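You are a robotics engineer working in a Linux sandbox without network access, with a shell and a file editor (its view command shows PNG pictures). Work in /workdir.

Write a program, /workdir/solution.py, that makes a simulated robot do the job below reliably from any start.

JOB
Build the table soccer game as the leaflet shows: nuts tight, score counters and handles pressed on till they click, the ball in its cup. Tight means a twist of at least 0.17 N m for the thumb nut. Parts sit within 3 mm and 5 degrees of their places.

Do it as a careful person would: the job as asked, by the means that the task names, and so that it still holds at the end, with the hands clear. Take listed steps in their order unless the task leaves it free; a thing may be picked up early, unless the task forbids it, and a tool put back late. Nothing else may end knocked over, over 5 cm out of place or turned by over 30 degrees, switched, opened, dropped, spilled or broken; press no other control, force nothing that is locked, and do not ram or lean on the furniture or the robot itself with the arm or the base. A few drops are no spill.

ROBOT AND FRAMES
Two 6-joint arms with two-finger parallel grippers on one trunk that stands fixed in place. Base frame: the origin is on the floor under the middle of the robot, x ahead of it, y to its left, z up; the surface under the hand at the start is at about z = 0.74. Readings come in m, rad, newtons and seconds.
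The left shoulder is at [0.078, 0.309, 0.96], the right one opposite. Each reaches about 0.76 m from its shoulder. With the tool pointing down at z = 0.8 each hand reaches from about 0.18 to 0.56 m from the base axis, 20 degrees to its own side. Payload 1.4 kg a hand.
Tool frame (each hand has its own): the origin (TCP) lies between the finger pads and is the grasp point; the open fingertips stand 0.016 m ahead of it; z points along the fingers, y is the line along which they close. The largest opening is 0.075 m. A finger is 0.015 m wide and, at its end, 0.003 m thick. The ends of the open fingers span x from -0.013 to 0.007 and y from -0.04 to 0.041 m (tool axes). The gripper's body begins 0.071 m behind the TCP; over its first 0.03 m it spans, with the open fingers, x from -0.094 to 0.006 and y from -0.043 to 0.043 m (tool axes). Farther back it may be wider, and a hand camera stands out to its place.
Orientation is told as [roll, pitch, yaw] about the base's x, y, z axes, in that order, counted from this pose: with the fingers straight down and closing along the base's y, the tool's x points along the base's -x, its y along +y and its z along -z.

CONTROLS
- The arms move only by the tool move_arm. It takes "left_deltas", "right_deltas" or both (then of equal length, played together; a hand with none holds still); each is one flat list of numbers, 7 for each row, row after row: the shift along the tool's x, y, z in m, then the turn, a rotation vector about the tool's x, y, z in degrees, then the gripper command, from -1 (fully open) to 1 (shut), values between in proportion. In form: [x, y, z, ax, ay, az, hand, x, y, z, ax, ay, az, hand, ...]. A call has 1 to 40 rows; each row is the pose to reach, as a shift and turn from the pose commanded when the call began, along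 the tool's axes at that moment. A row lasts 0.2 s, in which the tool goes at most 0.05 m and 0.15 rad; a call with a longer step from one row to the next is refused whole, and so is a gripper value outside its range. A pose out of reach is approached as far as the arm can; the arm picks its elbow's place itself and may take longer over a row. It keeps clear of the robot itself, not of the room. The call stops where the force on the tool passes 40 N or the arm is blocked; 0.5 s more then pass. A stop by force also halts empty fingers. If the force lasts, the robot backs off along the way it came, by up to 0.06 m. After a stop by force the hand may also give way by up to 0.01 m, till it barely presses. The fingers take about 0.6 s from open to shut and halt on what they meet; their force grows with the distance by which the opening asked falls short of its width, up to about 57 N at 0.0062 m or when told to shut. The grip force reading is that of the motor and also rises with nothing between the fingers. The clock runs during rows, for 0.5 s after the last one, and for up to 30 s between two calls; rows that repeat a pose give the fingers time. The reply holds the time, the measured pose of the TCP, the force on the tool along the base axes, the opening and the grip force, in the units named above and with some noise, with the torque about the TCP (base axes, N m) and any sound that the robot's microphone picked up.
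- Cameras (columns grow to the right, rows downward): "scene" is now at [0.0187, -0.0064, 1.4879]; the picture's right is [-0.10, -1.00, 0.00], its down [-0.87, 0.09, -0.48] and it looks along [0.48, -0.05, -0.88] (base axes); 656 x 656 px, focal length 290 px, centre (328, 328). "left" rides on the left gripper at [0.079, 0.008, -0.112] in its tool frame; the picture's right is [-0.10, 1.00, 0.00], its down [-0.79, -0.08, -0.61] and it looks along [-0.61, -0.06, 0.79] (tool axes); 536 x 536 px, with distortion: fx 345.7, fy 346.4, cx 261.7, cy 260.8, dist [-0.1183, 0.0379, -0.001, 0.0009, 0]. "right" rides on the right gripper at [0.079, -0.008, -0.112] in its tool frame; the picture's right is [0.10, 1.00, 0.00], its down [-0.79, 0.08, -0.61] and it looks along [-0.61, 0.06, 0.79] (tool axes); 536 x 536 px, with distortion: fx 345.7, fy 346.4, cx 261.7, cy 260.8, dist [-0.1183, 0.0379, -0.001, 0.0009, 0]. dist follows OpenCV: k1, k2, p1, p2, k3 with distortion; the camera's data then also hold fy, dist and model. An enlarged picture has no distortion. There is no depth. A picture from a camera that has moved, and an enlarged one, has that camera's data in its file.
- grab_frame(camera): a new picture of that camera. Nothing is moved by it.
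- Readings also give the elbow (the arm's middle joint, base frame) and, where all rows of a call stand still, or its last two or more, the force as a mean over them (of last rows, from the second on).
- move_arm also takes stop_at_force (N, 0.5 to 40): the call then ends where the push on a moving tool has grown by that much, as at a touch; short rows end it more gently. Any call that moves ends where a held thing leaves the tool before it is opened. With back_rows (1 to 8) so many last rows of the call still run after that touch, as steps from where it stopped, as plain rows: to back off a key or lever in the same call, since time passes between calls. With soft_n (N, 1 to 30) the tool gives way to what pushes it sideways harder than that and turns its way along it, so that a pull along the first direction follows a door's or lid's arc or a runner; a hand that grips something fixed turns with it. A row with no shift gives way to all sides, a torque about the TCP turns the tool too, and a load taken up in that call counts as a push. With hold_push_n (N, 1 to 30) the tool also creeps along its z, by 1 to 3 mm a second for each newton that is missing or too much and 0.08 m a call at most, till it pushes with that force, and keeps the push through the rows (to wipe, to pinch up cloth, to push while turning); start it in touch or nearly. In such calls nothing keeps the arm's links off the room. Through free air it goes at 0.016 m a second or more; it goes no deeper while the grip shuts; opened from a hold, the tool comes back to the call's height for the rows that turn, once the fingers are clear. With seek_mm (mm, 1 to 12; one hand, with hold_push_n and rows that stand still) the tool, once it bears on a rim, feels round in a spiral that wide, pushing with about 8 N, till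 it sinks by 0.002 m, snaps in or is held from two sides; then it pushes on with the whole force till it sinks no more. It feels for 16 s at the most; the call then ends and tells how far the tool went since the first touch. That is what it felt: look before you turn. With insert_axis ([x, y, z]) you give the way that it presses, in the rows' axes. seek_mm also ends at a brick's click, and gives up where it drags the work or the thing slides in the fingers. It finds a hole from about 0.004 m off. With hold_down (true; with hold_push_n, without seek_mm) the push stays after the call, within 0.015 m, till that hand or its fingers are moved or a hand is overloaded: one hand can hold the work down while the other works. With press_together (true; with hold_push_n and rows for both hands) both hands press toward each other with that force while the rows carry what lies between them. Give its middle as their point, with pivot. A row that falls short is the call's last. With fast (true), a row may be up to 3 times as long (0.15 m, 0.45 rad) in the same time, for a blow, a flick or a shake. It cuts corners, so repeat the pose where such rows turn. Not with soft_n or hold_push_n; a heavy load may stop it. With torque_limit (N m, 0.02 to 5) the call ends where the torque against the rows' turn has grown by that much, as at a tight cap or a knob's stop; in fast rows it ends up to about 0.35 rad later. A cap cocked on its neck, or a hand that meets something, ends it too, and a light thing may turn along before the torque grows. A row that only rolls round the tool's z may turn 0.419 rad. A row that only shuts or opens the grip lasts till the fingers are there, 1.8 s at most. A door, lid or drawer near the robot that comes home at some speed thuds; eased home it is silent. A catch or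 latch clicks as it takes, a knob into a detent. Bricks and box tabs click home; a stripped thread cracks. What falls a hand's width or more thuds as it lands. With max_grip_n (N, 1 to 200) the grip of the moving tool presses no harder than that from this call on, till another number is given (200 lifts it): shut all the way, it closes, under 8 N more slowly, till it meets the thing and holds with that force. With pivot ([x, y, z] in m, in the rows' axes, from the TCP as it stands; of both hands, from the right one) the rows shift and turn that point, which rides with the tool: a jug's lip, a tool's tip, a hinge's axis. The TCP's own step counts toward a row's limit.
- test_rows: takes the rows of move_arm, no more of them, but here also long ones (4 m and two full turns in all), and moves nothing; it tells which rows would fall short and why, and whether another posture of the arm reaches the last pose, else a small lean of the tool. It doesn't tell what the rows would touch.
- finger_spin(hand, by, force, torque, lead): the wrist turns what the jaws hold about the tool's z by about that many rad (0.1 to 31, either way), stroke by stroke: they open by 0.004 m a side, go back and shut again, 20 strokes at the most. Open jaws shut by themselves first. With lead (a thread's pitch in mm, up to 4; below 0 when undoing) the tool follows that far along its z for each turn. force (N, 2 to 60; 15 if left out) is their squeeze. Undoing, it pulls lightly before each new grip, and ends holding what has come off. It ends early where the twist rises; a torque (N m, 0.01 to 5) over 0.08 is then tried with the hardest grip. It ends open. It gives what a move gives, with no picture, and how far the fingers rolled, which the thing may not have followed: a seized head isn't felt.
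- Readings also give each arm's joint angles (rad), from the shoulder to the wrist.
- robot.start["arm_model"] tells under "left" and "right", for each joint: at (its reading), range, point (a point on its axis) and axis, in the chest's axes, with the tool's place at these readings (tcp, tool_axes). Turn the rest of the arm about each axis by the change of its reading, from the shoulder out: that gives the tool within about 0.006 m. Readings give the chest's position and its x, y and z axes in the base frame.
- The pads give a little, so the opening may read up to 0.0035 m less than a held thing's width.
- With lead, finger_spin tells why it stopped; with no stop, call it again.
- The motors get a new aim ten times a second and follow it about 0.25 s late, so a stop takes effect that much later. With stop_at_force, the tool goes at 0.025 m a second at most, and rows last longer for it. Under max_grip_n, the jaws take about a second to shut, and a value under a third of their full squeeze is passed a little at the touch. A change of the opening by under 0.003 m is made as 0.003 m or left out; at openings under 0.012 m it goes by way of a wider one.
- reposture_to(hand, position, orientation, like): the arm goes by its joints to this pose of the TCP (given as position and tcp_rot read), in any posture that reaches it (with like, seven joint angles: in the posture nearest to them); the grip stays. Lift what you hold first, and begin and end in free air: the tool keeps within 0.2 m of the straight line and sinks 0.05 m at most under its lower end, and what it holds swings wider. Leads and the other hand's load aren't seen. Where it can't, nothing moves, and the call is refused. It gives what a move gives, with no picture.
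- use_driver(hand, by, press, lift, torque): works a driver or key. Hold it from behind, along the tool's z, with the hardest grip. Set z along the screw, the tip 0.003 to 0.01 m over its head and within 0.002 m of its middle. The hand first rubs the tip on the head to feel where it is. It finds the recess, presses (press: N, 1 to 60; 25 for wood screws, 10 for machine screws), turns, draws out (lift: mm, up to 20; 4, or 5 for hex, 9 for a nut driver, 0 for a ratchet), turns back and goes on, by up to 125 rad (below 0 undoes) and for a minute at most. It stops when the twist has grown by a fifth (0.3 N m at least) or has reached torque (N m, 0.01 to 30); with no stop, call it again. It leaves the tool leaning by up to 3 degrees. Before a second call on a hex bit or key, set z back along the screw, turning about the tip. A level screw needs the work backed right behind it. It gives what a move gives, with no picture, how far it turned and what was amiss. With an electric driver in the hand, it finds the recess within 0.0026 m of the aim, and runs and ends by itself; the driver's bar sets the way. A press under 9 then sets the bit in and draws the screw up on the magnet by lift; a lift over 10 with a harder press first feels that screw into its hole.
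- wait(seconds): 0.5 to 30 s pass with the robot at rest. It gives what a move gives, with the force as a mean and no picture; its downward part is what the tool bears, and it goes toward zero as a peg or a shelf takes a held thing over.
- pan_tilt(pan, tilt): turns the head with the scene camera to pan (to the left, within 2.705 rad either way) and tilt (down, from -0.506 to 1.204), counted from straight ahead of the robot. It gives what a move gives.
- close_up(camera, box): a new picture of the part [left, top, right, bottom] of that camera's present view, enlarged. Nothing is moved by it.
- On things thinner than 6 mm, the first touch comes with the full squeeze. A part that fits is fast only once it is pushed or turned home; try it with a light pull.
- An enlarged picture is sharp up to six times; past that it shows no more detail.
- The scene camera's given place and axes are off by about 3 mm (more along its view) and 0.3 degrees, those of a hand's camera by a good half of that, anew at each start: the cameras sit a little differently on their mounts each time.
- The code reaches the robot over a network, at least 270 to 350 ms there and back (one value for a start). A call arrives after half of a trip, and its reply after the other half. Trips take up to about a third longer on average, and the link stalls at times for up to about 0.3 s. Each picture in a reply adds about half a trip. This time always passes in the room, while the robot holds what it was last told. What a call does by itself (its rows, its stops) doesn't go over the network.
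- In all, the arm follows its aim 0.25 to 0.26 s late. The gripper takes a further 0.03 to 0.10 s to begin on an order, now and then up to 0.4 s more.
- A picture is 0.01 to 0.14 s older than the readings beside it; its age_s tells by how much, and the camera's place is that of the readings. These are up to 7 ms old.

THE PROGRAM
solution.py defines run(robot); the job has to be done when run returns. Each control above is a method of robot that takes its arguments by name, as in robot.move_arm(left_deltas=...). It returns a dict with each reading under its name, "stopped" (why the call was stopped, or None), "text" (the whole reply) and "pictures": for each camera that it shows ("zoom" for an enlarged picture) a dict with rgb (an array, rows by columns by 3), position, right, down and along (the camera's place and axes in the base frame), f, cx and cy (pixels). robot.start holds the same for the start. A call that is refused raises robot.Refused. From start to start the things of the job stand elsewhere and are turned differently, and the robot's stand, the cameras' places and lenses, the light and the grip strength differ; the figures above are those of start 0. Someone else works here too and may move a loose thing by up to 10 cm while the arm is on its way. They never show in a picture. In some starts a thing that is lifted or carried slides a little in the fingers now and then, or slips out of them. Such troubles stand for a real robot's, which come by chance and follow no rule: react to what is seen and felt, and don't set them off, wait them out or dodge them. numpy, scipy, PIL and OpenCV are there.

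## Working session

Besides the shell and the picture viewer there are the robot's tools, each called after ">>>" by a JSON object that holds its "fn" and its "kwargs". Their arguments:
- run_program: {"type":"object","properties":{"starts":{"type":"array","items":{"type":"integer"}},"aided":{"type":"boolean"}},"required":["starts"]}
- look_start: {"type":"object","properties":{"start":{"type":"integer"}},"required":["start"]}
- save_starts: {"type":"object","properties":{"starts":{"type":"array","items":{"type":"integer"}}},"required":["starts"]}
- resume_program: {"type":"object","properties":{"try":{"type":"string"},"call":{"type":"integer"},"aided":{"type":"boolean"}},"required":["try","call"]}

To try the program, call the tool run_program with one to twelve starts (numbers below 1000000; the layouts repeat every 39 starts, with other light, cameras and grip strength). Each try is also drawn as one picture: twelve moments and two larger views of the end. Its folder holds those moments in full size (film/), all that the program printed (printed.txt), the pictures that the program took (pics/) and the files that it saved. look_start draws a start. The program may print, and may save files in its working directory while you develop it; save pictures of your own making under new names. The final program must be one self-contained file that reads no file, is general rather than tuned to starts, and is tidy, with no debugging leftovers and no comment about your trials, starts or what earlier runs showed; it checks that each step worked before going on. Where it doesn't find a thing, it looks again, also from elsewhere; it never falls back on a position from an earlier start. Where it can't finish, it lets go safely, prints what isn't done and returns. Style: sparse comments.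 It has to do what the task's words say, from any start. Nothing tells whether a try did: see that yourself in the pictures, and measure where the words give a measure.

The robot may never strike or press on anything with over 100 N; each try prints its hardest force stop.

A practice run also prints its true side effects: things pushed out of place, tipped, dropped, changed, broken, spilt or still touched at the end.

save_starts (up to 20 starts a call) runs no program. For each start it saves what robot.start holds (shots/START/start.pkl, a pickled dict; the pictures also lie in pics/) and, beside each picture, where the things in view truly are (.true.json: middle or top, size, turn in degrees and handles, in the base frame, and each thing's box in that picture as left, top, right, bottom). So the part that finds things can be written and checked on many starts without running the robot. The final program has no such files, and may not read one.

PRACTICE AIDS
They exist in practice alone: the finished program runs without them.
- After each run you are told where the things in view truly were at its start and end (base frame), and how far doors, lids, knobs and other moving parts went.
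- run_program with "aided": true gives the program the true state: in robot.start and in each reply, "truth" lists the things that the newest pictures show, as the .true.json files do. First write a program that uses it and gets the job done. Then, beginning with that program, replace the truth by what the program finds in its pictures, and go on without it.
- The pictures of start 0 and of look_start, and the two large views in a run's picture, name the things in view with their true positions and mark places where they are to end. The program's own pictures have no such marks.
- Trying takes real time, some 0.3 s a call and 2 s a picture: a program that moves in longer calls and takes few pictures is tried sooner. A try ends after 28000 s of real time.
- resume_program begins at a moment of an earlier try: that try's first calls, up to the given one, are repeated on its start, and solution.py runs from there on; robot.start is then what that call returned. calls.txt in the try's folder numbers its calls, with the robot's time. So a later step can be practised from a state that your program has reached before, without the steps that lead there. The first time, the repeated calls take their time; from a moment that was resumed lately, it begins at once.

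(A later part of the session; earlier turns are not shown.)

```bash
cd /workdir; cat src/d_fit.py src/e_arm.py
```

```text
# ---------------------------------------------------------------- fitting models to pictures

class View:
    """A picture without distortion, its camera's pose and what hides things in it.

    Its colours are scaled so that the table, seen between the known things, has one shade all over.
    """

    def __init__(self, picture, pose, screens, known, table, shade):
        self.f = picture["f"]
        self.centre = np.array([picture["cx"], picture["cy"]]) - 0.5
        self.size = np.array(picture["rgb"].shape[1::-1])
        self.pose = pose
        self.screens = [(body, inv(pose) @ T, grow) for body, T, grow in screens]
        self.open = ~self.shadow(screens)
        image = cv2.GaussianBlur(picture["rgb"].astype(np.float32), (0, 0), 0.7)
        small, free = (cv2.resize(np.float32(a), None, fx=1 / 8, fy=1 / 8, interpolation=cv2.INTER_AREA)
                       for a in (image, self.open & ~self.shadow(known)))
        uv = np.dstack(np.meshgrid(*map(np.arange, free.shape[::-1]))) * 8 + 3.5
        likely = weight = (wood(small) * (free > 0.99) * table[cells(self.on_level(uv, TABLE))])[..., None]
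        blur = min(0.005 * self.f / max(pose[2, 3] - TABLE, 0.1), 25)
        for _ in range(3):
            ground = cv2.GaussianBlur(small * weight, (0, 0), blur) + 0.005 * shade
            ground /= cv2.GaussianBlur(weight, (0, 0), blur)[..., None] + 0.005
            weight = likely * np.exp(-np.sum((np.log((small + 6) / (ground + 6)) / 0.2) ** 2, 2, keepdims=True))
        self.shade = np.float32((np.sum(small * weight, (0, 1)) + 2000 * shade) / (weight.sum() + 2000))
        self.image = np.uint8(np.clip(image * cv2.resize(WOOD / ground, tuple(self.size)) + 0.5, 0, 255))
        self.bare = bare(image, self.image)

    def pixels(self, P):
        q = put(inv(self.pose), P)
        return q[..., :2] / np.maximum(q[..., 2:], 1e-3) * self.f + self.centre

    def rays(self, uv):
        d = (np.asarray(uv, float) - self.centre) / self.f
        return np.concatenate([d, np.ones_like(d[..., :1])], -1) @ self.pose[:3, :3].T

    def on_level(self, uv, z):
        d, eye = self.rays(uv), self.pose[:3, 3]
        return eye + d * ((z - eye[2]) / np.minimum(d[..., 2:], -1e-3))

    def shows(self, P, others=(), border=3):
        uv = self.pixels(P)
        ok = np.all((uv > border) & (uv < self.size - 1 - border), 1)
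        for body, T, grow in [*((body, self.pose @ T, grow) for body, T, grow in self.screens), *others]:
            Ti = inv(T)
            if ok.any():
                ok[ok] = ~body.hides(put(Ti, P[ok]), put(Ti, self.pose[:3, 3]), grow)
        return ok

    def sample(self, uv):
        grid = np.float32(uv).reshape(len(uv), -1, 2)
        out = cv2.remap(self.image, grid, None, cv2.INTER_LINEAR, borderMode=cv2.BORDER_REPLICATE)
        return np.float32(out).reshape(uv.shape[:-1] + (-1,))

    def likeness(self, kind, T, others):
        """How much of what can be seen of a thing's main patch has its colour, and how much of it can be seen."""
        P = put(T, kind.dots)
        shown = self.shows(P, others + [(kind.body, T, 0)] * (kind is CASE))
        return (kind.patches[0][0](self.sample(self.pixels(P)))[shown].sum() + 5) / (shown.sum() + 10), shown.mean()

    def shadow(self, bodies):
        """Which pixels are covered by these bodies, each grown by its margin."""
        mask = np.zeros(self.size[::-1], np.uint8)
        for body, T, grow in bodies:
            for solid in body.solids:
                q = put(inv(self.pose) @ T, solid.reshape(-1, 3))
                if q[:, 2].max() > 0.02:
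                    uv = np.clip(q[:, :2] / np.maximum(q[:, 2:], 0.02) * self.f + self.centre, -3000, 3000)
                    hull = cv2.convexHull(np.int32(uv * 8))
                    cv2.fillConvexPoly(mask, hull, 1, shift=3)
                    if grow > 0:
                        width = 2 * grow * self.f / max(q[:, 2].mean(), 0.05)
                        cv2.polylines(mask, [hull], True, 1, int(width) + 1, shift=3)
        return mask > 0

    def from_above(self, values, level):
        """Pixel values laid out on the table's grid, as if they lay at this height."""
        lens = np.array([[self.f, 0, self.centre[0]], [0, self.f, self.centre[1]], [0, 0, 1]])
        grid = np.array([[0, CELL, CORNER[0]], [CELL, 0, CORNER[1]], [0, 0, TABLE + level], [0, 0, 1]])
        H = lens @ inv(self.pose)[:3] @ grid
        return cv2.warpPerspective(np.float32(values), H, GRID[::-1], flags=cv2.INTER_LINEAR | cv2.WARP_INVERSE_MAP)

    def sharpness(self, P):
        """How well points on the table show: about 1 from straight above at 0.3 m, 0 if behind or far."""
        d = np.float32(P - self.pose[:3, 3])
        far = norm(d, axis=-1)
        return (d @ self.pose[:3, 2] > 0.03) * (d[..., 2] / far) ** 2 * (0.3 / np.maximum(far, 0.2)) ** 2 * (far < 0.65)


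def edge_samples(view, body, T, others):
    """Visible edge samples: index, pixel, outward normal, outline flag, pixels per step of the body."""
    i, rim = body.seen(put(inv(T), view.pose[:3, 3]))
    ok = view.shows(put(T, body.p[i]), others)
    i, rim = i[ok], rim[ok]
    C = inv(view.pose) @ T
    q, d = put(C, body.p[i]), body.dir[i] @ C[:3, :3].T
    along = d[:, :2] - q[:, :2] / q[:, 2:] * d[:, 2:]
    n = unit(along)[:, ::-1] * [1, -1]
    g = np.c_[n, -np.sum(n * q[:, :2], 1) / q[:, 2]] * (view.f / q[:, 2:]) @ C[:3, :3]
    side = np.where(np.sum(g * (body.n1[i] + body.n2[i]), 1) < 0, -1, 1)[:, None]
    n, g = n * side, g * side
    span = norm(along, axis=1) * body.length[i] * view.f / q[:, 2]
    uv = q[:, :2] / q[:, 2:] * view.f + view.centre
    return i, uv, n, rim, np.c_[g, np.cross(body.p[i], g)], np.minimum(span / 6, 1)


def edge_candidates(view, uv, n, stripe, rim, reach, tint, trust):
    """The likeliest edge places along each normal, and their strengths from 0 to 1."""
    s = np.arange(-reach - 4, reach + 5)
    grid = uv[:, None, None] + s[:, None, None] * n[:, None, None] + \
        np.array([-1.5, 0, 1.5])[:, None] * (n[:, ::-1] * [1, -1])[:, None, None]
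    patch = view.sample(grid)
    line = patch.mean(2)
    across = norm(patch[:, 4:-4, 2] - patch[:, 4:-4, 0], axis=-1) / 1.5
    strength = norm(line[:, 5:-3] - line[:, 3:-5], axis=-1)
    if stripe.any():
        pale = line[stripe].min(2)
        strength[stripe] = 1.5 * (2 * pale[:, 4:-4] - pale[:, 7:-1] - pale[:, 1:-7]
                                  - np.abs(pale[:, 7:-1] - pale[:, 1:-7]) * 0.7)
    mid, before, after = strength[:, 1:-1], strength[:, :-2], strength[:, 2:]
    place = s[5:-5] + np.clip(0.5 * (before - after) / np.minimum(before + after - 2 * mid, -1e-3), -0.5, 0.5)
    net = np.maximum(mid - across[:, 1:-1] - 5, 0) * ((mid >= before) & (mid > after))
    power = net / (net + 25)
    if tint is not None:
        own = tint(line)
        inner, outer = own[:, 3:-7], own[:, 7:-3]
        power *= np.where(rim[:, None], (trust + (1 - trust) * inner) * (1 - 0.7 * outer), 0.5 * np.maximum(inner, outer))
    best = np.argsort(-power, 1)[:, :5]
    return np.take_along_axis(place, best, 1), np.take_along_axis(power, best, 1)


class Fit:
    def __init__(self, pose, score=0.0, count=0.0, spread=None):
        self.pose, self.score, self.edges, self.count, self.shown = pose, score, score, count, 0.0
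        self.spread = np.eye(6) if spread is None else spread


def loose(mm, degrees):
    """A covariance of shifts and turns about a body's own axes."""
    return np.diag(np.r_[np.ones(3) * mm * MM, rad(np.ones(3) * degrees)] ** 2 + 1e-12)


def resting(T, mm, degrees, height=1.5, tilt=0.6):
    """The covariance of a body at T that may have slid and spun on the table."""
    R = np.kron(np.eye(2), T[:3, :3])
    return R.T @ loose([mm, mm, height], [tilt, tilt, degrees]) @ R


def fit(views, body, T0, spread, others=(), tint=None, trust=0.0, rounds=3):
    """The pose near T0 at which the body's edges best meet those in the pictures.

    With a tint, an outline that lacks it on its inner side counts only by the share given as trust.
    """
    root = np.linalg.cholesky(spread + 1e-14 * np.eye(6))
    rng = np.random.default_rng(1)
    z = np.zeros(6)
    for k in range(rounds):
        T, found = nudge(T0, root @ z), []
        for view in views:
            i, uv, n, rim, J, weight = edge_samples(view, body, T, others)
            if len(i) < 6:
                continue
            J = J @ root
            reach = int(np.clip(2.5 * np.percentile(norm(J, axis=1), 80) + 3, 6, 48)) if k == 0 else 7
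            weight = weight * np.where(body.kind[i] == 2, 2, 1)
            found.append((J, weight, *edge_candidates(view, uv, n, body.kind[i] == 2, rim, reach, tint, trust)))
        if not found:
            return Fit(T0, spread=spread)
        J, weight, place, power = (np.concatenate(a) for a in zip(*found))
        place = place + (J @ z)[:, None]

        def match(zs, blur):
            d = place - (zs @ J.T)[..., None]
            return power * np.exp(-0.5 * (d / blur) ** 2), d

        def merit(zs, blur):
            return match(zs, blur)[0].max(-1) @ weight - 0.5 * np.sum(zs ** 2, -1)

        def settle(z, blurs):
            for blur in blurs:
                like, d = match(z, blur)
                like = like / (like.sum(1, keepdims=True) + 0.15) * (weight * 0.5 / blur ** 2)[:, None]
                H = J.T @ (J * like.sum(1)[:, None]) + np.eye(6)
                z = z + np.linalg.solve(H, J.T @ np.sum(like * d, 1) - z)
            return z, H

        if k == 0:
            wide = np.clip(np.median(norm(J, axis=1)) / 3, 1.5, 5)
            zs = np.r_[[z], rng.normal(size=(250, 6)) * 1.1]
            zs = np.r_[[z], zs[np.argsort(-merit(zs, wide))[:5]]]
            zs = np.array([settle(s, np.geomspace(wide, 1, 9))[0] for s in zs])
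            z = zs[np.argmax(merit(zs, 1.2))]
        z, H = settle(z, (1.5, 1.0, 0.8, 0.7, 0.7))
    hit = np.minimum(match(z, 1.2)[0].max(1) / 0.4, 1)
    return Fit(nudge(T0, root @ z), hit @ weight / weight.sum(), hit @ weight, root @ np.linalg.inv(H) @ root.T)


# ---------------------------------------------------------------- moving an arm

STIFFNESS = np.array([80.0, 80.0, 80.0, 10.0, 10.0, 10.0])
FRICTION = rad([[0.28, 0.6, 0.55, 0.3, 0.3, 0.3], [-0.28, -0.9, -0.6, -0.4, -0.3, -0.3]])
SAG = rad([0, 0.05, 0.05, 0.38, 0.38, 0.38])
FLEX = 0.066
USUAL = np.r_[np.zeros(13), rad(-0.85), -0.002, -0.002]
RUN_UP = rad([0.7, 1.0, 1.0, 1.0, 1.0, 1.0])
OPEN = 0.075
PAD = np.array([-0.005, 0, 0.012])
HULL = np.array([(x * MM, s * y * MM, z * MM, 1) for x, y, z in ((-5, 43, 16), (4, 55, -25), (-52, 55, -25), (5, 60, -50),
                                                                 (-100, 55, -50), (-90, 35, -130), (95, 20, -105)) for s in (1, -1)])
LIMB = Body([box(-45, 300, -50, 50, -50, 80)], step=100)


class Trouble(Exception):
    pass


def divided(aims, limit):
    """The arms' commands, with more put in wherever a row would be longer than the limit allows."""
    paths, counts = {arm: [arm.aim, *path] for arm, path in aims.items()}, 1
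    for arm, path in paths.items():
        poses = [links(arm.side, q)[2] for q in path]
        steps = np.array([gap(a, b) for a, b in zip(poses, poses[1:])]).reshape(-1, 2, 3)
        counts = np.maximum(counts, np.ceil((norm(steps, axis=2) / limit).max(1)).astype(int))
    return {arm: [q for a, b, n in zip(path, path[1:], counts) for q in np.linspace(a, b, n + 1)[1:]] for arm, path in paths.items()}


def drive(aims, **options):
    """Plays joint commands on one or both arms. False if the move was cut short."""
    aims = divided(aims, np.array([0.047, 0.14]) * (3 if options.get("fast") else 1))
    for i in range(0, len(next(iter(aims.values()))), 40):
        rows = {arm.side + "_deltas": arm.rows(path[i:i + 40]) for arm, path in aims.items()}
        robot = next(iter(aims)).robot
        try:
            reply = robot.move_arm(**rows, **options)
        except robot.Refused as refusal:
            raise Trouble(f"a move was refused: {refusal}")
        short = "out of reach" in reply["text"]
        for arm, path in aims.items():
            arm.read(reply)
            arm.aim = path[i:i + 40][-1]
            if reply["stopped"] or short:
                arm.aim, arm.exact = arm.q, False
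        if reply["stopped"] or short:
            return False
    return True


def camera_pose(picture):
    u, _, v = np.linalg.svd(np.array([picture["right"], picture["down"], picture["along"]]).T)
    return frame(picture["position"], u @ v)


def roomy(side, T):
    """Whether the hand and its camera keep away from the plate and the column that carry the arm."""
    P = T[..., :3, :] @ HULL.T
    plate = P[..., 0, :] + 3 * np.maximum(P[..., 2, :] - 0.88, 0)
    column = norm(P[..., :2, :] - BASE[side][:2, None], axis=-2)
    return (plate.min(-1) > 0.184) & (column.min(-1) > 0.095) & (column[..., -2:].mean(-1) > 0.106)


class Arm:
    """One arm. Poses are true ones; q holds joint readings, and aim the joint angles last commanded.

    errors: six joint offsets, the camera's shift and turn, the base's tilt and height, the wrist's offset.
    """

    def __init__(self, robot, side):
        self.robot, self.side = robot, side
        self.errors = USUAL
        self.friction = FRICTION.copy()
        self.opening, self.shade, self.clicks = OPEN, WOOD, 0
        self.lens = robot.start["pictures"][side]
        self.read(robot.start)
        self.aim, self.exact = self.q, False
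        self.mount = inv(links(side, self.q)[2]) @ camera_pose(self.lens)

    def read(self, reply):
        R = Rotation.from_euler("xyz", reply[self.side + "_tcp_rot"]).as_matrix() @ DOWN
        self.q = joints(self.side, frame(reply[self.side + "_position"], R))
        self.width = reply[self.side + "_grip_width"]
        self.reply = reply
        self.clicks += any(sound in str(reply.get("heard")) for sound in ("snap", "click"))

    def bend(self, q):
        return self.errors[:6] + SAG * weight_torques(*links(self.side, q))

    @property
    def footing(self):
        return frame(BASE[self.side] + Z * self.errors[14], turn([*self.errors[12:14], 0])) @ frame(-BASE[self.side])

    def pose_at(self, q):
        axes, _, T = links(self.side, q + self.bend(q))
        return self.footing @ shifted(T, axes[4] * self.errors[15])

    def reading_for(self, T):
        T = inv(self.footing) @ T
        axes = links(self.side, joints(self.side, T))[0]
        q = joints(self.side, shifted(T, -axes[4] * self.errors[15]))
        return q - self.bend(q - self.errors[:6])

    def slack(self, T):
        """How far the nearest joint stays from its limit, in rad."""
        q = joints(self.side, inv(self.footing) @ T)
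        straight = q[..., 2] - BEND - max(self.errors[2], 0)
        q = q - self.errors[:6]
        room = np.minimum(q - LOW, HIGH - q)
        room[..., 2] = np.minimum(0.4 * (straight - 0.4), HIGH[2] - q[..., 2])
        return room.min(-1)

    @property
    def pose(self):
        return self.pose_at(self.q)

    @property
    def strained(self):
        """The pose while it presses: the links then give, too."""
        return self.pose_at(self.q - FLEX * (self.aim - self.q))

    @property
    def eye(self):
        return nudge(self.mount, self.errors[6:12])

    @property
    def hand(self):
        return hand_at(round(self.width / MM))

    def paced(self, path, pace=1.0):
        """Rows along a joint path that start and end gently."""
        path = [q for a, b in zip(path, path[1:]) for q in np.linspace(a, b, int(np.abs(b - a).max() / 0.2) + 1, False)] + [path[-1]]
        poses = [links(self.side, q)[2] for q in path]
        steps = np.array([gap(a, b) for a, b in zip(poses, poses[1:])])
        cost = np.max([norm(steps[:, :3], axis=1) / 0.04, norm(steps[:, 3:], axis=1) / 0.115,
                       np.abs(np.diff(path, axis=0)).max(1) / 0.16], 0)
        s = np.r_[0, np.cumsum(cost / pace + 1e-9)]
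        for n in itertools.count(2):
            speed = np.minimum(1, np.minimum(np.arange(1, n + 1) * 0.45, (np.arange(n, 0, -1) - 0.55) * 0.4))
            if speed.sum() >= s[-1]:
                at = np.cumsum(speed) * s[-1] / speed.sum()
                return list(np.array([np.interp(at, s, joint) for joint in np.transpose(path)]).T)

    def line(self, A, B, pace=1.0):
        step = np.r_[B[:3, 3] - A[:3, 3], rotvec(A[:3, :3].T @ B[:3, :3])]
        n = 2 + int(norm(step[:3]) / 0.02 + norm(step[3:]) / 0.1)
        return self.paced([self.reading_for(frame(A[:3, 3] + t * step[:3], A[:3, :3] @ turn(t * step[3:])))
                           for t in np.linspace(0, 1, n)], pace)

    def leading(self, path):
        """Commands that run ahead of a path by what friction holds each joint back."""
        last, ahead, aims = self.q, np.clip(self.aim - self.q, *self.friction[::-1] * 1.3), []
        for q in path:
            moving = np.abs(q - last) > rad(0.04)
            ahead = np.where(moving, np.where(q > last, *self.friction), ahead)
            last = np.where(moving, q, last)
            aims.append(last + ahead)
        return aims

    def rows(self, aims):
        start = links(self.side, self.aim)[2]
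        steps = np.array([gap(start, links(self.side, q)[2]) for q in aims])
        grip = np.full(len(aims), np.clip(1 - 2 * self.opening / OPEN, -1, 1))
        return np.c_[steps[:, :3], np.degrees(steps[:, 3:]), grip].ravel().tolist()

    def send(self, aims, **options):
        return drive({self: aims}, **options)

    def anchor(self):
        """Makes the commanded pose known again after a move that was cut short."""
        T = links(self.side, self.q)[2]
        try:
            reply = self.robot.reposture_to(
                hand=self.side, position=T[:3, 3].tolist(), like=self.reply[self.side + "_joint angles"],
                orientation=Rotation.from_matrix(T[:3, :3] @ DOWN).as_euler("xyz").tolist())
        except self.robot.Refused:
            return
        self.aim, self.exact = self.q, True
        self.read(reply)

    def effort(self, q, force):
        """How far the commands must lie beyond a posture for the fingertips to exert this force."""
        axes, at, T = links(self.side, q + self.bend(q))
        return np.sum(np.cross(put(T, PAD) - at, force) * axes, 1) / STIFFNESS

    def strength(self, T, way):
        """The hardest push along a way whose commands stay within what the arm accepts."""
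        q = self.reading_for(T)
        start, effort = links(self.side, q)[2], self.effort(q, way)
        lag = gap(start, links(self.side, q + effort)[2])
        for force in min(0.096 / norm(lag[:3]), 0.38 / norm(lag[3:]), 40) * np.array([1, 0.85, 0.7, 0.5]):
            aim = q + effort * force
            if min((aim - LOW).min(), (HIGH - aim).min(), aim[2] - BEND - 0.1) > 0.02 and roomy(self.side, links(self.side, aim)[2]):
                return force
        return 0.0

    def follow(self, path, rest=1, free=True, **options):
        before = ([self.q] * 3 + path)[-4]
        aims = self.leading(path)
        done = self.send(aims + aims[-1:] * rest, **options)
        if done and free and rest:
            slid = path[-1] - before
            for way, sign in enumerate((1, -1)):
                seen = (sign * slid > rad(0.15)) & (sign * slid < rad(2.5))
                lag = FRICTION[way] + np.clip(self.aim - self.q - FRICTION[way], -rad(0.6), rad(0.6))
                self.friction[way] += 0.3 * seen * (lag - self.friction[way])
        return done

    def ramp(self, aim, rows=3, **options):
        """Shifts the commands evenly, in at least so many rows."""
        rows = max(rows, int(np.abs(aim - self.aim).max() / 0.04) + 1)
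        return self.send(list(np.linspace(self.aim, aim, rows + 1)[1:]), **options)

    def relax(self):
        self.ramp(self.q, 2)

    def glide(self, T, pace=1.0, **options):
        return self.follow(self.line(self.pose, T, pace), **options)

    def peck(self, T, way, depth=0.0, back=0.009):
        """Draws back and comes up to a pose along a line, and on by a depth. Every joint comes from the
        same side each time, so that friction repeats itself."""
        steps = np.r_[np.linspace(-back, -0.002, 6), np.arange(-0.0005, depth, 0.0015), depth]
        path = np.array([self.reading_for(shifted(T, way * s)) for s in steps])
        run = path[5] - path[0]
        extra = np.where(run < -rad(0.1), -1, 1) * np.maximum(RUN_UP - np.abs(run), 0)
        path -= np.outer(np.clip(1 - np.arange(len(path)) / 5, 0, 1) ** 1.3, extra)
        clear = self.pose
        clear = shifted(clear, way * min((T[:3, 3] - clear[:3, 3]) @ way - back, 0))
        lead_in = self.paced([self.q, self.reading_for(clear), path[0]], 0.3)
        return self.follow(lead_in + list(path), 2, free=False)

    def grip(self, opening, **options):
        self.opening = opening
        return self.send([self.aim], **options)

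    def shut(self, **options):
        """Closes the fingers, and waits till they stand still."""
        self.opening = 0
        self.send([(self.aim + self.q) / 2], **options)
        for _ in range(4):
            before = self.width
            self.send([self.aim])
            if before - self.width < MM:
                return

    def holding(self):
        self.shut()
        return self.width > 0.002

    def bear(self, path, force):
        """Commands that follow a path while the fingertips exert a force."""
        return [aim + self.effort(q, force) for aim, q in zip(self.leading(path), path)]

    def lifted(self, T, rise):
        """This pose raised, and drawn in or pushed out as far as the arm's reach and its column demand."""
        T = shifted(T, Z * rise)
        for _ in range(25):
            q, outward = self.reading_for(T), unit((put(T, -HAND) - BASE[self.side]) * [1, 1, 0])
            if not roomy(self.side, T):
                T = shifted(T, (outward + X) * 0.002)
            elif q[2] - BEND < 0.42 or q[3] > HIGH[3] - 0.02:
                T = shifted(T, outward * -0.004)
            else:
                break
        return T

    def bulk(self):
        """The bodies that make up this arm where it stands."""
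        axes, at, T = links(self.side, self.q + self.bend(self.q))
        limbs = [frame(a, np.transpose([unit(b - a), axes[1], np.cross(unit(b - a), axes[1])]))
                 for a, b in (at[1:3], at[2:4])]
        return [(self.hand, T, 8 * MM)] + [(LIMB, L, 8 * MM) for L in limbs]

    def snap(self, points=None, margin=12):
        """An enlarged picture that takes in these points, or the whole view."""
        lens, size = self.lens, len(self.lens["rgb"])
        middle, half = np.full(2, size / 2), size / 2
        if points is not None:
            q = put(inv(self.pose @ self.eye), points)
            xy = np.clip(q[:, :2] / np.maximum(q[:, 2:], 0.01), -1, 1)
            r2 = np.sum(xy ** 2, 1, keepdims=True)
            uv = xy * (1 + lens["dist"][0] * r2 + lens["dist"][1] * r2 ** 2) * lens["f"] + [lens["cx"], lens["cy"]]
            low, high = np.clip(uv.min(0) - margin, 0, size), np.clip(uv.max(0) + margin, 0, size)
            half = max((high - low).max() / 2, size / 10)
            middle = np.clip((low + high) / 2, half, size - half)
        box = np.clip(np.r_[middle - half, middle + half], 0, size).round().tolist()
        picture = self.robot.close_up(camera=self.side, box=box)["pictures"]["zoom"]
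        self.q = joints(self.side, camera_pose(picture) @ inv(self.mount))
        return picture

    def viewpoints(self, target, distance, slants=(0, 15, 30, 45, 55), yaws=range(-180, 180, 15)):
        """Tool poses from which the camera sees a point clear of the fingers, the handiest first."""
        ray = np.array([-np.sin(rad(18)), 0, np.cos(rad(18))])
        R = np.array([turn(Z * rad(yaw)) @ turn(Y * rad(18 - slant)) @ DOWN for slant in slants for yaw in yaws])
        T = np.tile(np.eye(4), (len(R), 1, 1))
        T[:, :3, :3], T[:, :3, 3] = R, target - R @ (ray * distance + self.mount[:3, 3])
        cost = norm((joints(self.side, T) - self.q) * [1.5, 1, 1, 1, 1, 1], axis=1)
        cost += np.repeat(slants, len(yaws)) / 25
        T = T[np.argsort(cost)]
        return T[(self.slack(T) > 0.08) & roomy(self.side, T)]
```

```bash
cd /workdir; cat src/f_calib.py src/g_find.py src/h_scene.py
```

```text
# ---------------------------------------------------------------- calibration

PRIOR = np.r_[rad([0.8, 0.9, 1.2, 2.8, 2.8, 2.8]), 0.0015, 0.0015, 0.003, rad([0.2, 0.2, 0.2, 0.35, 0.45]), 0.003, 0.002]
ERRORS = len(PRIOR)
PLAY = rad([0.15, 0.08, 0.08, 0.12, 0.15, 0.15])


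def sensitivity(arm, q, B):
    """How a pose B that is seen from this posture shifts and turns with each of the arm's errors."""
    axes, at, T = links(arm.side, q + arm.bend(q))
    R, eye = B[:3, :3], T @ arm.eye
    E = eye[:3, :3].T

    def turns(about, centres):
        return np.c_[np.cross(about, B[:3, 3] - centres) @ R, about @ R]

    def shifts(along):
        return np.c_[along @ R, np.zeros((len(along), 3))]

    return np.r_[turns(axes, at), shifts(E), turns(E, eye[:3, 3]), turns(np.array([X, Y]), at[0]), shifts([Z, axes[4]])].T


class Calibration:
    """Each arm's joint offsets and camera mount, solved with the places of things that stand flat."""

    def __init__(self, arms):
        self.arms, self.places, self.sightings = list(arms), [], []
        self.spread = np.diag(np.tile(PRIOR, 2) ** 2)

    def landmark(self, T):
        self.places.append(np.array([T[0, 3], T[1, 3], yaw_of(T)]))
        self.spread = np.pad(self.spread, (0, 3))
        return len(self.places) - 1

    def pose(self, mark):
        return flat(*self.places[mark])

    def linear(self, arm, q, B, mark):
        A = np.zeros((6, len(self.spread)))
        k = ERRORS * self.arms.index(arm)
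        A[:, k:k + ERRORS] = sensitivity(arm, q, B)
        if mark is not None:
            m = 2 * ERRORS + 3 * mark
            A[:3, m:m + 2], A[3:, m + 2] = -B[:2, :3].T, -B[2, :3]
        J = A[:, k:k + 6] * PLAY
        return A, J @ J.T + loose(0.15, 0.03)

    def doubt(self, view, B, mark=None):
        """The covariance of the pose at which a thing at B will appear in this view."""
        A, noise = self.linear(view.arm, view.q, B, mark)
        return 2 * (A @ self.spread @ A.T + noise)

    def add(self, view, found, mark):
        self.sightings.append(dict(arm=view.arm, q=view.q, seen=inv(view.pose) @ found.pose,
                                   spread=4 * found.spread, mark=mark))
        for _ in range(4):
            x = np.concatenate([arm.errors for arm in self.arms] + self.places)
            H = np.diag(np.r_[np.tile(PRIOR, 2) ** -2.0, np.full(3 * len(self.places), 1e-2)])
            b = H @ np.r_[np.tile(USUAL, 2) - x[:2 * ERRORS], np.zeros(3 * len(self.places))]
            for s in self.sightings:
                arm = s["arm"]
                if "A" not in s or np.abs(arm.errors - s["errors"]).max() > 0.004:
                    B = arm.pose_at(s["q"]) @ arm.eye @ s["seen"]
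                    A, noise = self.linear(arm, s["q"], B, s["mark"])
                    s.update(A=A, W=np.linalg.inv(noise + s["spread"]), x=x, errors=arm.errors, new="A" not in s,
                             miss=gap(self.pose(s["mark"]), B))
                A, n = s["A"], len(s["x"])
                miss = s["miss"] + A @ (x[:n] - s["x"])
                W = s["W"] / (1 if s.pop("new", False) else 1 + miss @ s["W"] @ miss / 25)
                H[:n, :n] += A.T @ W @ A
                b[:n] -= A.T @ W @ miss
            self.spread = np.linalg.inv(H)
            step = self.spread @ b
            x = x + step
            self.arms[0].errors, self.arms[1].errors, places = np.split(x, [ERRORS, 2 * ERRORS])
            self.places = list(places.reshape(-1, 3))
            if np.abs(step).max() < 2e-4:
                break
# ---------------------------------------------------------------- finding things by colour

class Chart:
    """The table from above: what some views agree on, apart from what known things cover in them.

    A base is a known thing that is searched like the table.
    """

    def __init__(self, views, known=(), base=None):
        self.views, self.known, self.base = views, known, base
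        covers = [other for other in known if base is None or other[0] is not base.body]
        self.free = [view.open & ~view.shadow(covers) for view in views]
        self.layers = {}

    def layer(self, tint=None, level=0.0):
        """How much of each cell has this colour at this height; with no colour, how much is bare."""
        if (tint, level) not in self.layers:
            total, seen = np.zeros((2, *GRID), np.float32)
            for view, free in zip(self.views, self.free):
                weight = view.sharpness(GROUND[::5, ::5] + [2 * CELL, 2 * CELL, 0])
                weight = cv2.resize(np.float32(weight), GRID[::-1])
                total += weight * view.from_above((tint(view.image) if tint else view.bare) * free, level)
                seen += weight * view.from_above(free, level)
            self.layers[tint, level] = total / (seen + 0.02)
        return self.layers[tint, level]

    def spot(self, kind, rests=None, least=0.4, count=6, floor=0.0):
        """Rough poses, the best first, at which a kind's colours show if it lies so high above the table."""
        found = []
        for rest in range(len(kind.rests)) if rests is None else rests:
            plans = [self.layer(tint, level + floor) for tint, level, _ in kind.stencils(rest, 0.0)]
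            at = np.argwhere(sum(plans) > 0.5)
            if len(at) < 12:
                continue
            low, high = np.maximum(at.min(0) - 20, 0), at.max(0) + 20
            plans = [plan[low[0]:high[0], low[1]:high[1]] for plan in plans]
            yaws = kind.headings(rest)
            scores = np.array([sum(cv2.filter2D(plan, -1, stencil, borderType=cv2.BORDER_CONSTANT)
                                   for plan, (*_, stencil) in zip(plans, kind.stencils(rest, yaw))) for yaw in yaws])
            best = scores.max(0)
            for i, j in np.argwhere((best > least) & (best == cv2.dilate(best, np.ones((13, 13))))):
                pose = flat(*CELLS[low[0] + i, low[1] + j], yaws[scores[:, i, j].argmax()], TABLE + floor) @ kind.rests[rest]
                found.append((best[i, j], pose))
        return sorted(found, key=lambda f: -f[0])[:count]

    def clearest(self, kind, T, count=3):
        P = put(T, kind.body.p[::7])
        worth = []
        for view, free in zip(self.views, self.free):
            u, v = np.int32(np.clip(view.pixels(P), -1, view.size)).T + 1
            worth.append(np.mean(np.pad(free, 1)[v, u] * view.sharpness(P)))
        return [i for i in np.argsort(worth)[::-1][:count] if worth[i] > 0.15 * max(worth)]

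    def examine(self, kind, T):
        """The fitted pose, and from 0 to 1 how well edges and colour bear it out."""
        chosen = self.clearest(kind, T)
        spread = resting(T, 4, 6 * (kind.yaws > 1), *(7, 6) * bool(self.base))
        found = fit([self.views[i] for i in chosen], kind.body, T, spread, self.known, kind.tint)
        both = either = 1e-6
        for i in chosen:
            view = self.views[i]
            near = view.shadow([(kind.body, found.pose, 5 * MM)]) & self.free[i]
            own, tinted = view.shadow([(kind.paint, found.pose, 0)])[near], kind.patches[0][0](view.image[near])
            both, either = both + own @ tinted, either + np.maximum(own, tinted).sum()
        return found, both / either


def find_landmark(view, kind, others=()):
    """The case or the full rack, in a picture whose camera may be some degrees off."""
    best = Fit(None)
    for _, T in Chart([view]).spot(kind, least=0.2, count=3):
        sight = T[:3, :3].T @ (T[:3, 3] - view.pose[:3, 3])
        spread = loose(4, 3.5)
        spread[:3, :3] += np.outer(sight, sight) * 0.04 ** 2
        found = fit([view], kind.body, T, spread, others, rounds=2)
        found = fit([view], kind.body, found.pose, spread / 2, others)
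        best = max(best, found, key=lambda f: f.score * (f.count > 100))
        if best.score > 0.65:
            break
    return best


# ---------------------------------------------------------------- the scene

CRUISE = 0.11
PARK = {"left": frame((0.28, 0.42, 0.97), DOWN), "right": frame((0.28, -0.42, 0.97), DOWN)}
REACH = np.minimum(*(norm(CELLS - base[:2], axis=2) for base in BASE.values()))
BLOCK = Body([box(-150, 150, -95, 95, -1, 58)], step=100)


def cells(P):
    return tuple(np.moveaxis(np.clip(np.rint((P[..., :2] - CORNER) / CELL).astype(int), 0, np.array(GRID) - 1), -1, 0))


def footprint(bodies):
    mask = np.zeros(GRID, np.uint8)
    for body, T, *_ in bodies:
        cv2.fillConvexPoly(mask, cv2.convexHull(np.int32((put(T, body.corners)[:, 1::-1] - CORNER[::-1]) / CELL + 0.5)), 1)
    return mask > 0


def distance_from(mask):
    return cv2.distanceTransform(np.uint8(~mask), cv2.DIST_L2, 5) * CELL


class Thing:
    """A body whose pose is kept relative to what carries it: a hand, another thing or nothing."""

    def __init__(self, kind, pose, base=None):
        self.kind, self.body = kind, kind.body
        self.move(pose, base)
        self.gripped = self.rested = None
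        self.faced, self.fast, self.stuck, self.doubts = kind not in (GOAL, HANDLE), False, False, 0

    def move(self, pose, base=None):
        self.base, self.local = base, pose if base is None else inv(base.pose) @ pose

    @property
    def pose(self):
        return self.local if self.base is None else self.base.pose @ self.local

    def box(self, margin=0.0):
        return put(self.pose, list(itertools.product(*zip(self.body.low - margin, self.body.high + margin))))


class Room:
    """What a hand or a part could run into, and the hand poses at which something went amiss."""

    def __init__(self, things, heights, misses):
        self.things, self.heights, self.misses = [(t.body, inv(t.pose), t.box(0.02)) for t in things], heights, misses
        self.points = np.concatenate([put(t.pose, t.body.p) for t in things])

    def missed(self, W):
        return sum(norm(W[:3, 3] - M[:3, 3]) < 0.025 and norm(W[:3, :3] - M[:3, :3]) < 0.4 for M in self.misses)

    def around(self, body, T):
        """The clearance of a body, up to 0.02 m, from all but the table."""
        P = put(T, np.r_[body.p, body.corners])
        tall = self.heights[cells(P)]
        least = np.min(P[:, 2] - TABLE - tall, initial=0.02, where=tall > 0)
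        for other, back, bounds in self.things:
            near = P[np.all((P > bounds.min(0)) & (P < bounds.max(0)), 1)]
            if len(near):
                least = min(least, other.distance(put(back, near)).min())
        near = put(inv(T), self.points[self.points[:, 2] > P[:, 2].min() - 0.01])
        near = near[np.all((near > body.low - 0.02) & (near < body.high + 0.02), 1)]
        return min(least, body.distance(near).min()) if len(near) else least


class Scene:
    """What is known of the table, and the ways to move over it and learn more."""

    def __init__(self, robot):
        self.arms = self.left, self.right = Arm(robot, "left"), Arm(robot, "right")
        self.calibration = Calibration(self.arms)
        self.things, self.album, self.misses = [], [], []
        self.table = CELLS[..., 0] > 0.15
        self.heights = np.float32((CELLS[..., 0] > 0.7) | (CELLS[..., 1] > 0.52)) * 0.22

    def other(self, arm):
        return self.right if arm is self.left else self.left

    def bodies(self, *but):
        return [(thing.body, thing.pose, 2 * MM) for thing in self.things if thing not in but]

    def room(self, *but):
        return Room([thing for thing in self.things if thing not in but], self.heights, self.misses)

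    def look(self, arm, points=None):
        picture = arm.snap(points)
        screens = [(hand_at(round(arm.width / MM), False), arm.pose, 2 * MM), *self.other(arm).bulk()]
        view = View(picture, arm.pose @ arm.eye, screens, self.bodies(), self.table, arm.shade)
        view.arm, view.q, arm.shade = arm, arm.q, view.shade
        return view

    def headroom(self, T, points, skyline=None):
        """How far these points of the tool stay above a skyline, or above the cruising height and all that is tall."""
        P = put(T, points)
        least = np.maximum(CRUISE, self.heights[cells(P)] + 0.02) if skyline is None else skyline[cells(P)]
        return (P[:, 2] - TABLE - least).min()

    def skyline(self, load):
        """The heights at which a load is carried: clear of all things, yet low, so that a slip does little harm."""
        slopes = [thing.box()[:, 2].max() - TABLE - np.maximum(distance_from(footprint([(thing.body, thing.pose)])) - 0.02, 0)
                  for thing in self.things if thing is not load]
        return np.max([self.heights + 0.008, *slopes], 0) + 0.022

    def load(self, arm):
        """What a hand should be holding, if anything."""
        return next((thing for thing in self.things if thing.base is arm), None)

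    def travel(self, arm, T, rest=2, alone=True):
        """Up, across and down to a pose; if alone, with the other arm out of the way."""
        def raised(T):
            for _ in range(2):
                T = arm.lifted(T, max(extra - self.headroom(T, points, skyline), 0))
            return T

        if alone:
            self.park(self.other(arm))
        load, points, skyline, pace = self.load(arm), np.r_[arm.hand.corners, arm.hand.p[::3]], None, 1.0
        if load:
            points, skyline = np.r_[points, put(load.local, load.body.p[::3])], self.skyline(load)
            pace = 0.35 if load.kind is BALL else 0.75
        for extra in (0, 0.04):
            if not arm.exact:
                arm.glide(raised(arm.pose))
                arm.anchor()
            A, A2, B2 = arm.pose, raised(arm.pose), raised(T)
            poses = np.array([raised(arm.pose_at(q)) for q in np.linspace(*map(arm.reading_for, (A2, B2)), 18)])
            heights = poses[:, 2, 3]
            dips = np.minimum(np.maximum.accumulate(heights), np.maximum.accumulate(heights[::-1])[::-1]) - heights
            path = arm.paced([arm.reading_for(arm.lifted(*lift)) for lift in zip(poses, dips)], pace)
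            if norm(gap(A, A2)) > 0.003:
                path = arm.line(A, A2, pace) + path
            if norm(gap(T, B2)) > 0.003:
                path += arm.line(B2, T, pace)
            if arm.follow(path, rest=rest):
                return
            if load and not arm.holding():
                raise Trouble(f"the {load.kind.name} was dropped")
        raise Trouble("a move was cut short")

    def visit(self, arm, T):
        """Takes an empty hand toward a viewpoint, and looks from where it has got to."""
        arm.opening = OPEN
        with contextlib.suppress(Trouble):
            self.travel(arm, T)
        return self.look(arm)

    def park(self, arm):
        if norm(gap(arm.pose, PARK[arm.side])[:3]) > 0.05:
            self.travel(arm, PARK[arm.side], 0, False)

    def nearest(self, point):
        return sorted(self.arms, key=lambda arm: norm(BASE[arm.side] - point) + 0.2 * norm(arm.pose[:3, 3] - point))

    def overlook(self, point, distance, count=1, arms=None, slants=(0, 15, 30, 45, 55)):
        """Takes an empty hand to look at a point, from so many sides."""
        views = []
        for arm in arms or self.nearest(point):
            for T in arm.viewpoints(point, distance, slants):
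                apart = all(norm((T @ arm.eye - view.pose)[:3, 3]) > 0.4 * distance for view in views)
                if len(views) < count and apart and self.headroom(T, hand_at(75).corners) > -0.015:
                    views.append(self.visit(arm, T))
            if views:
                return views
        raise Trouble("a place cannot be looked at")

    # ------------------------------------------------------------ the first survey

    def discover(self, arm, kind, places):
        """Looks for a landmark from here, and then over each of these places."""
        for place in [None, *places]:
            view = self.overlook(np.array([*place, TABLE]), 0.36, 1, [arm], (15, 30))[0] if place else self.look(arm)
            self.album.append(view)
            found = find_landmark(view, kind)
            if found.score > 0.6 and found.count > 250:
                thing = Thing(kind, found.pose)
                thing.mark = self.calibration.landmark(found.pose)
                self.things.append(thing)
                self.sighted(view, found, thing)
                return thing
        raise Trouble(f"the {kind.name} was not found")

    def sighted(self, view, found, landmark):
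        self.calibration.add(view, found, landmark.mark)
        for thing in self.things:
            thing.move(self.calibration.pose(thing.mark))
        for view in self.album:
            view.pose = view.arm.pose_at(view.q) @ view.arm.eye

    def calibrate(self, arm, count):
        """Looks at the landmarks from the postures that tell most about the arm's errors."""
        calibration, done = self.calibration, []
        for _ in range(count):
            offers = []
            for thing, (distance, x) in itertools.product(self.things, ((0.25, -0.08), (0.3, 0.04), (0.38, 0), (0.45, 0))):
                for T in arm.viewpoints(thing.pose[:3, 3] + [x, 0, 0.03], distance, (0, 20, 40, 55), range(-180, 180, 30)):
                    q = arm.reading_for(T)
                    if self.headroom(T, arm.hand.corners) > 0.03 and all(np.abs(q - p).max() > 0.35 for p in done):
                        A, noise = calibration.linear(arm, q, thing.pose, thing.mark)
                        news = np.linalg.solve(noise + loose(0.3, 0.1), A @ calibration.spread @ A.T)
                        offers.append((np.linalg.slogdet(np.eye(6) + news)[1] - 0.6 * np.abs(q - arm.q).max(), T, thing))
            if not offers:
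                return
            _, T, thing = max(offers, key=lambda offer: offer[0])
            done.append(arm.reading_for(T))
            view = self.visit(arm, T)
            self.album.append(view)
            found = fit([view], thing.body, thing.pose, calibration.doubt(view, thing.pose, thing.mark))
            if found.score < 0.62:
                found = max(found, find_landmark(view, thing.kind), key=lambda f: f.score)
            if found.score > 0.6 and found.count > 150:
                self.sighted(view, found, thing)

    def sweep(self, arm, wanted, most, before=(), distance=0.31):
        """Yields views that between them cover the wanted cells, as far as this arm can see them."""
        def covered(eye):
            q = put(inv(eye), P)
            far, (x, y) = norm(q, axis=1), q[:, :2].T / np.abs(q[:, 2])
            shown = (q[:, 2] > 0) & (np.abs(x) < 0.7) & (y > -0.72) & (y < -0.08) & (far < 0.47) & (eye[2, 3] - TABLE > 0.62 * far)
            q = put(back, P[shown])
            shown[shown] = BLOCK.inside(q) | ~BLOCK.hides(q, put(back, eye[:3, 3]), 0)
            return shown

        P, back = GROUND[::8, ::8][wanted[::8, ::8]], inv(self.case.pose)
        enough = min(12, 0.15 * len(P))
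        for view in before:
            P = P[~covered(view.pose)]
        targets = np.unique(np.round(P / 0.1), axis=0) * [0.1, 0.1, 0] + Z * TABLE
        T = np.array([T for p in targets for T in arm.viewpoints(p, distance, (5, 25, 40), range(-180, 180, 45))
                      if self.headroom(T, arm.hand.corners) > 0.01])
        covers = np.array([covered(t @ arm.eye) for t in T])
        for _ in range(most if len(T) else 0):
            best = np.argmax(covers.sum(1) / (1.5 + np.abs(joints(arm.side, T) - arm.q).max(1)))
            if covers[best].sum() <= enough:
                return
            covers = covers[:, ~covers[best]]
            yield self.visit(arm, T[best])

    def survey(self):
        wanted = self.table & (REACH < 0.76) & (np.abs(CELLS[..., 1]) < 0.62)
        self.park(self.left)
        self.case = self.discover(self.right, CASE, [(0.45, -0.15), (0.45, -0.35), (0.45, 0)])
        self.calibrate(self.right, 7)
        self.album += self.sweep(self.right, wanted & (CELLS[..., 1] < 0), 8, self.album)
        self.park(self.right)
        rack = self.discover(self.left, FULL_RACK, [(0.42, 0.42), (0.58, 0.42), (0.45, 0.2)])
        self.calibrate(self.left, 9)
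        self.album += self.sweep(self.left, wanted, 8, self.album)
        self.rack = Thing(RACK, rack.pose)
        self.things = [self.case, self.rack]
        self.things += [Thing(kind, rack.pose @ frame(np.array([x, 0, 45]) * MM), self.rack) for kind, x in zip(RODS, RACKED)]
        chart = Chart(self.album, self.bodies())
        self.map_table(chart)
        self.collect(chart)
        self.map_heights(chart)

    def map_table(self, chart):
        clear = cv2.morphologyEx(np.uint8(chart.layer() > 0.7), cv2.MORPH_OPEN, np.ones((7, 7)))
        taken = footprint(self.bodies())
        labels = cv2.connectedComponents(clear | (distance_from(taken) < 0.015), connectivity=4)[1]
        top = np.isin(labels, labels[taken]) & (clear > 0)
        self.table = cv2.fillConvexPoly(np.zeros(GRID, np.uint8), cv2.convexHull(np.argwhere(top)[:, ::-1].copy()), 1) > 0

    def map_heights(self, chart):
        """Carves the space over unexplained cells wherever a view looked through it at the bare table."""
        x, y = np.moveaxis(CELLS, -1, 0)
        margins = (x > 0.64) & (y > -0.45) | (x > 0.28) & (y > self.rack.pose[1, 3])
        solid = margins & (chart.layer() < 0.4) & (distance_from(footprint(self.bodies())) > 0.03)
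        through = [cv2.erode(np.uint8(view.bare & free), np.ones((5, 5))) for view, free in zip(chart.views, chart.free)]
        heights = np.zeros(GRID, np.float32)
        for level in np.arange(0.02, 0.25, 0.02):
            for view, mask in zip(chart.views, through):
                if view.pose[2, 3] > TABLE + level + 0.03:
                    ahead = (GROUND + Z * level - view.pose[:3, 3]) @ view.pose[:3, 2] > 0.03
                    solid &= ~(ahead & (view.from_above(mask, level) > 0.9))
            heights[cv2.morphologyEx(np.uint8(solid), cv2.MORPH_OPEN, np.ones((5, 5))) > 0] = level + 0.02
        self.heights = cv2.dilate(heights, np.ones((7, 7)))

    def candidates(self, chart, kind, count, rests=None, floors=(0.0,)):
        """Things of a kind that a chart may show, each with its worth from 0 to 1."""
        offers, base = [], chart.base
        allowed = distance_from(footprint([(base.body, base.pose)]) if base else self.table) < 0.01
        for floor in floors:
            spots = [spot for spot in chart.spot(kind, rests, count=100, floor=floor) if allowed[cells(spot[1][:3, 3])]]
            for likeness, T in spots[:count]:
                found, overlap = chart.examine(kind, T)
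                if found.score > (0.45 if base else 0.3) and overlap > 0.5:
                    offers.append((likeness * found.score * overlap, Thing(kind, found.pose if base else kind.settled(found.pose), base)))
        return offers

    def collect(self, chart):
        """Adds the loose things that the first survey shows."""
        offers = [offer for kind, count in LOOSE.items() for offer in self.candidates(chart, kind, count + 14, [0])]
        added = []
        for worth, thing in sorted(offers, key=lambda offer: -offer[0]):
            own = footprint([(thing.body, thing.pose)])
            shared = (own & footprint([(t.body, t.pose) for t in added])).sum() / own.sum()
            if worth > 0.12 and shared < 0.25 and sum(t.kind is thing.kind for t in added) < LOOSE[thing.kind]:
                added.append(thing)
                log("found", thing.kind.name, thing.pose[:2, 3] * 1000, round(np.degrees(yaw_of(thing.pose))), round(worth, 2))
        self.things += added
```

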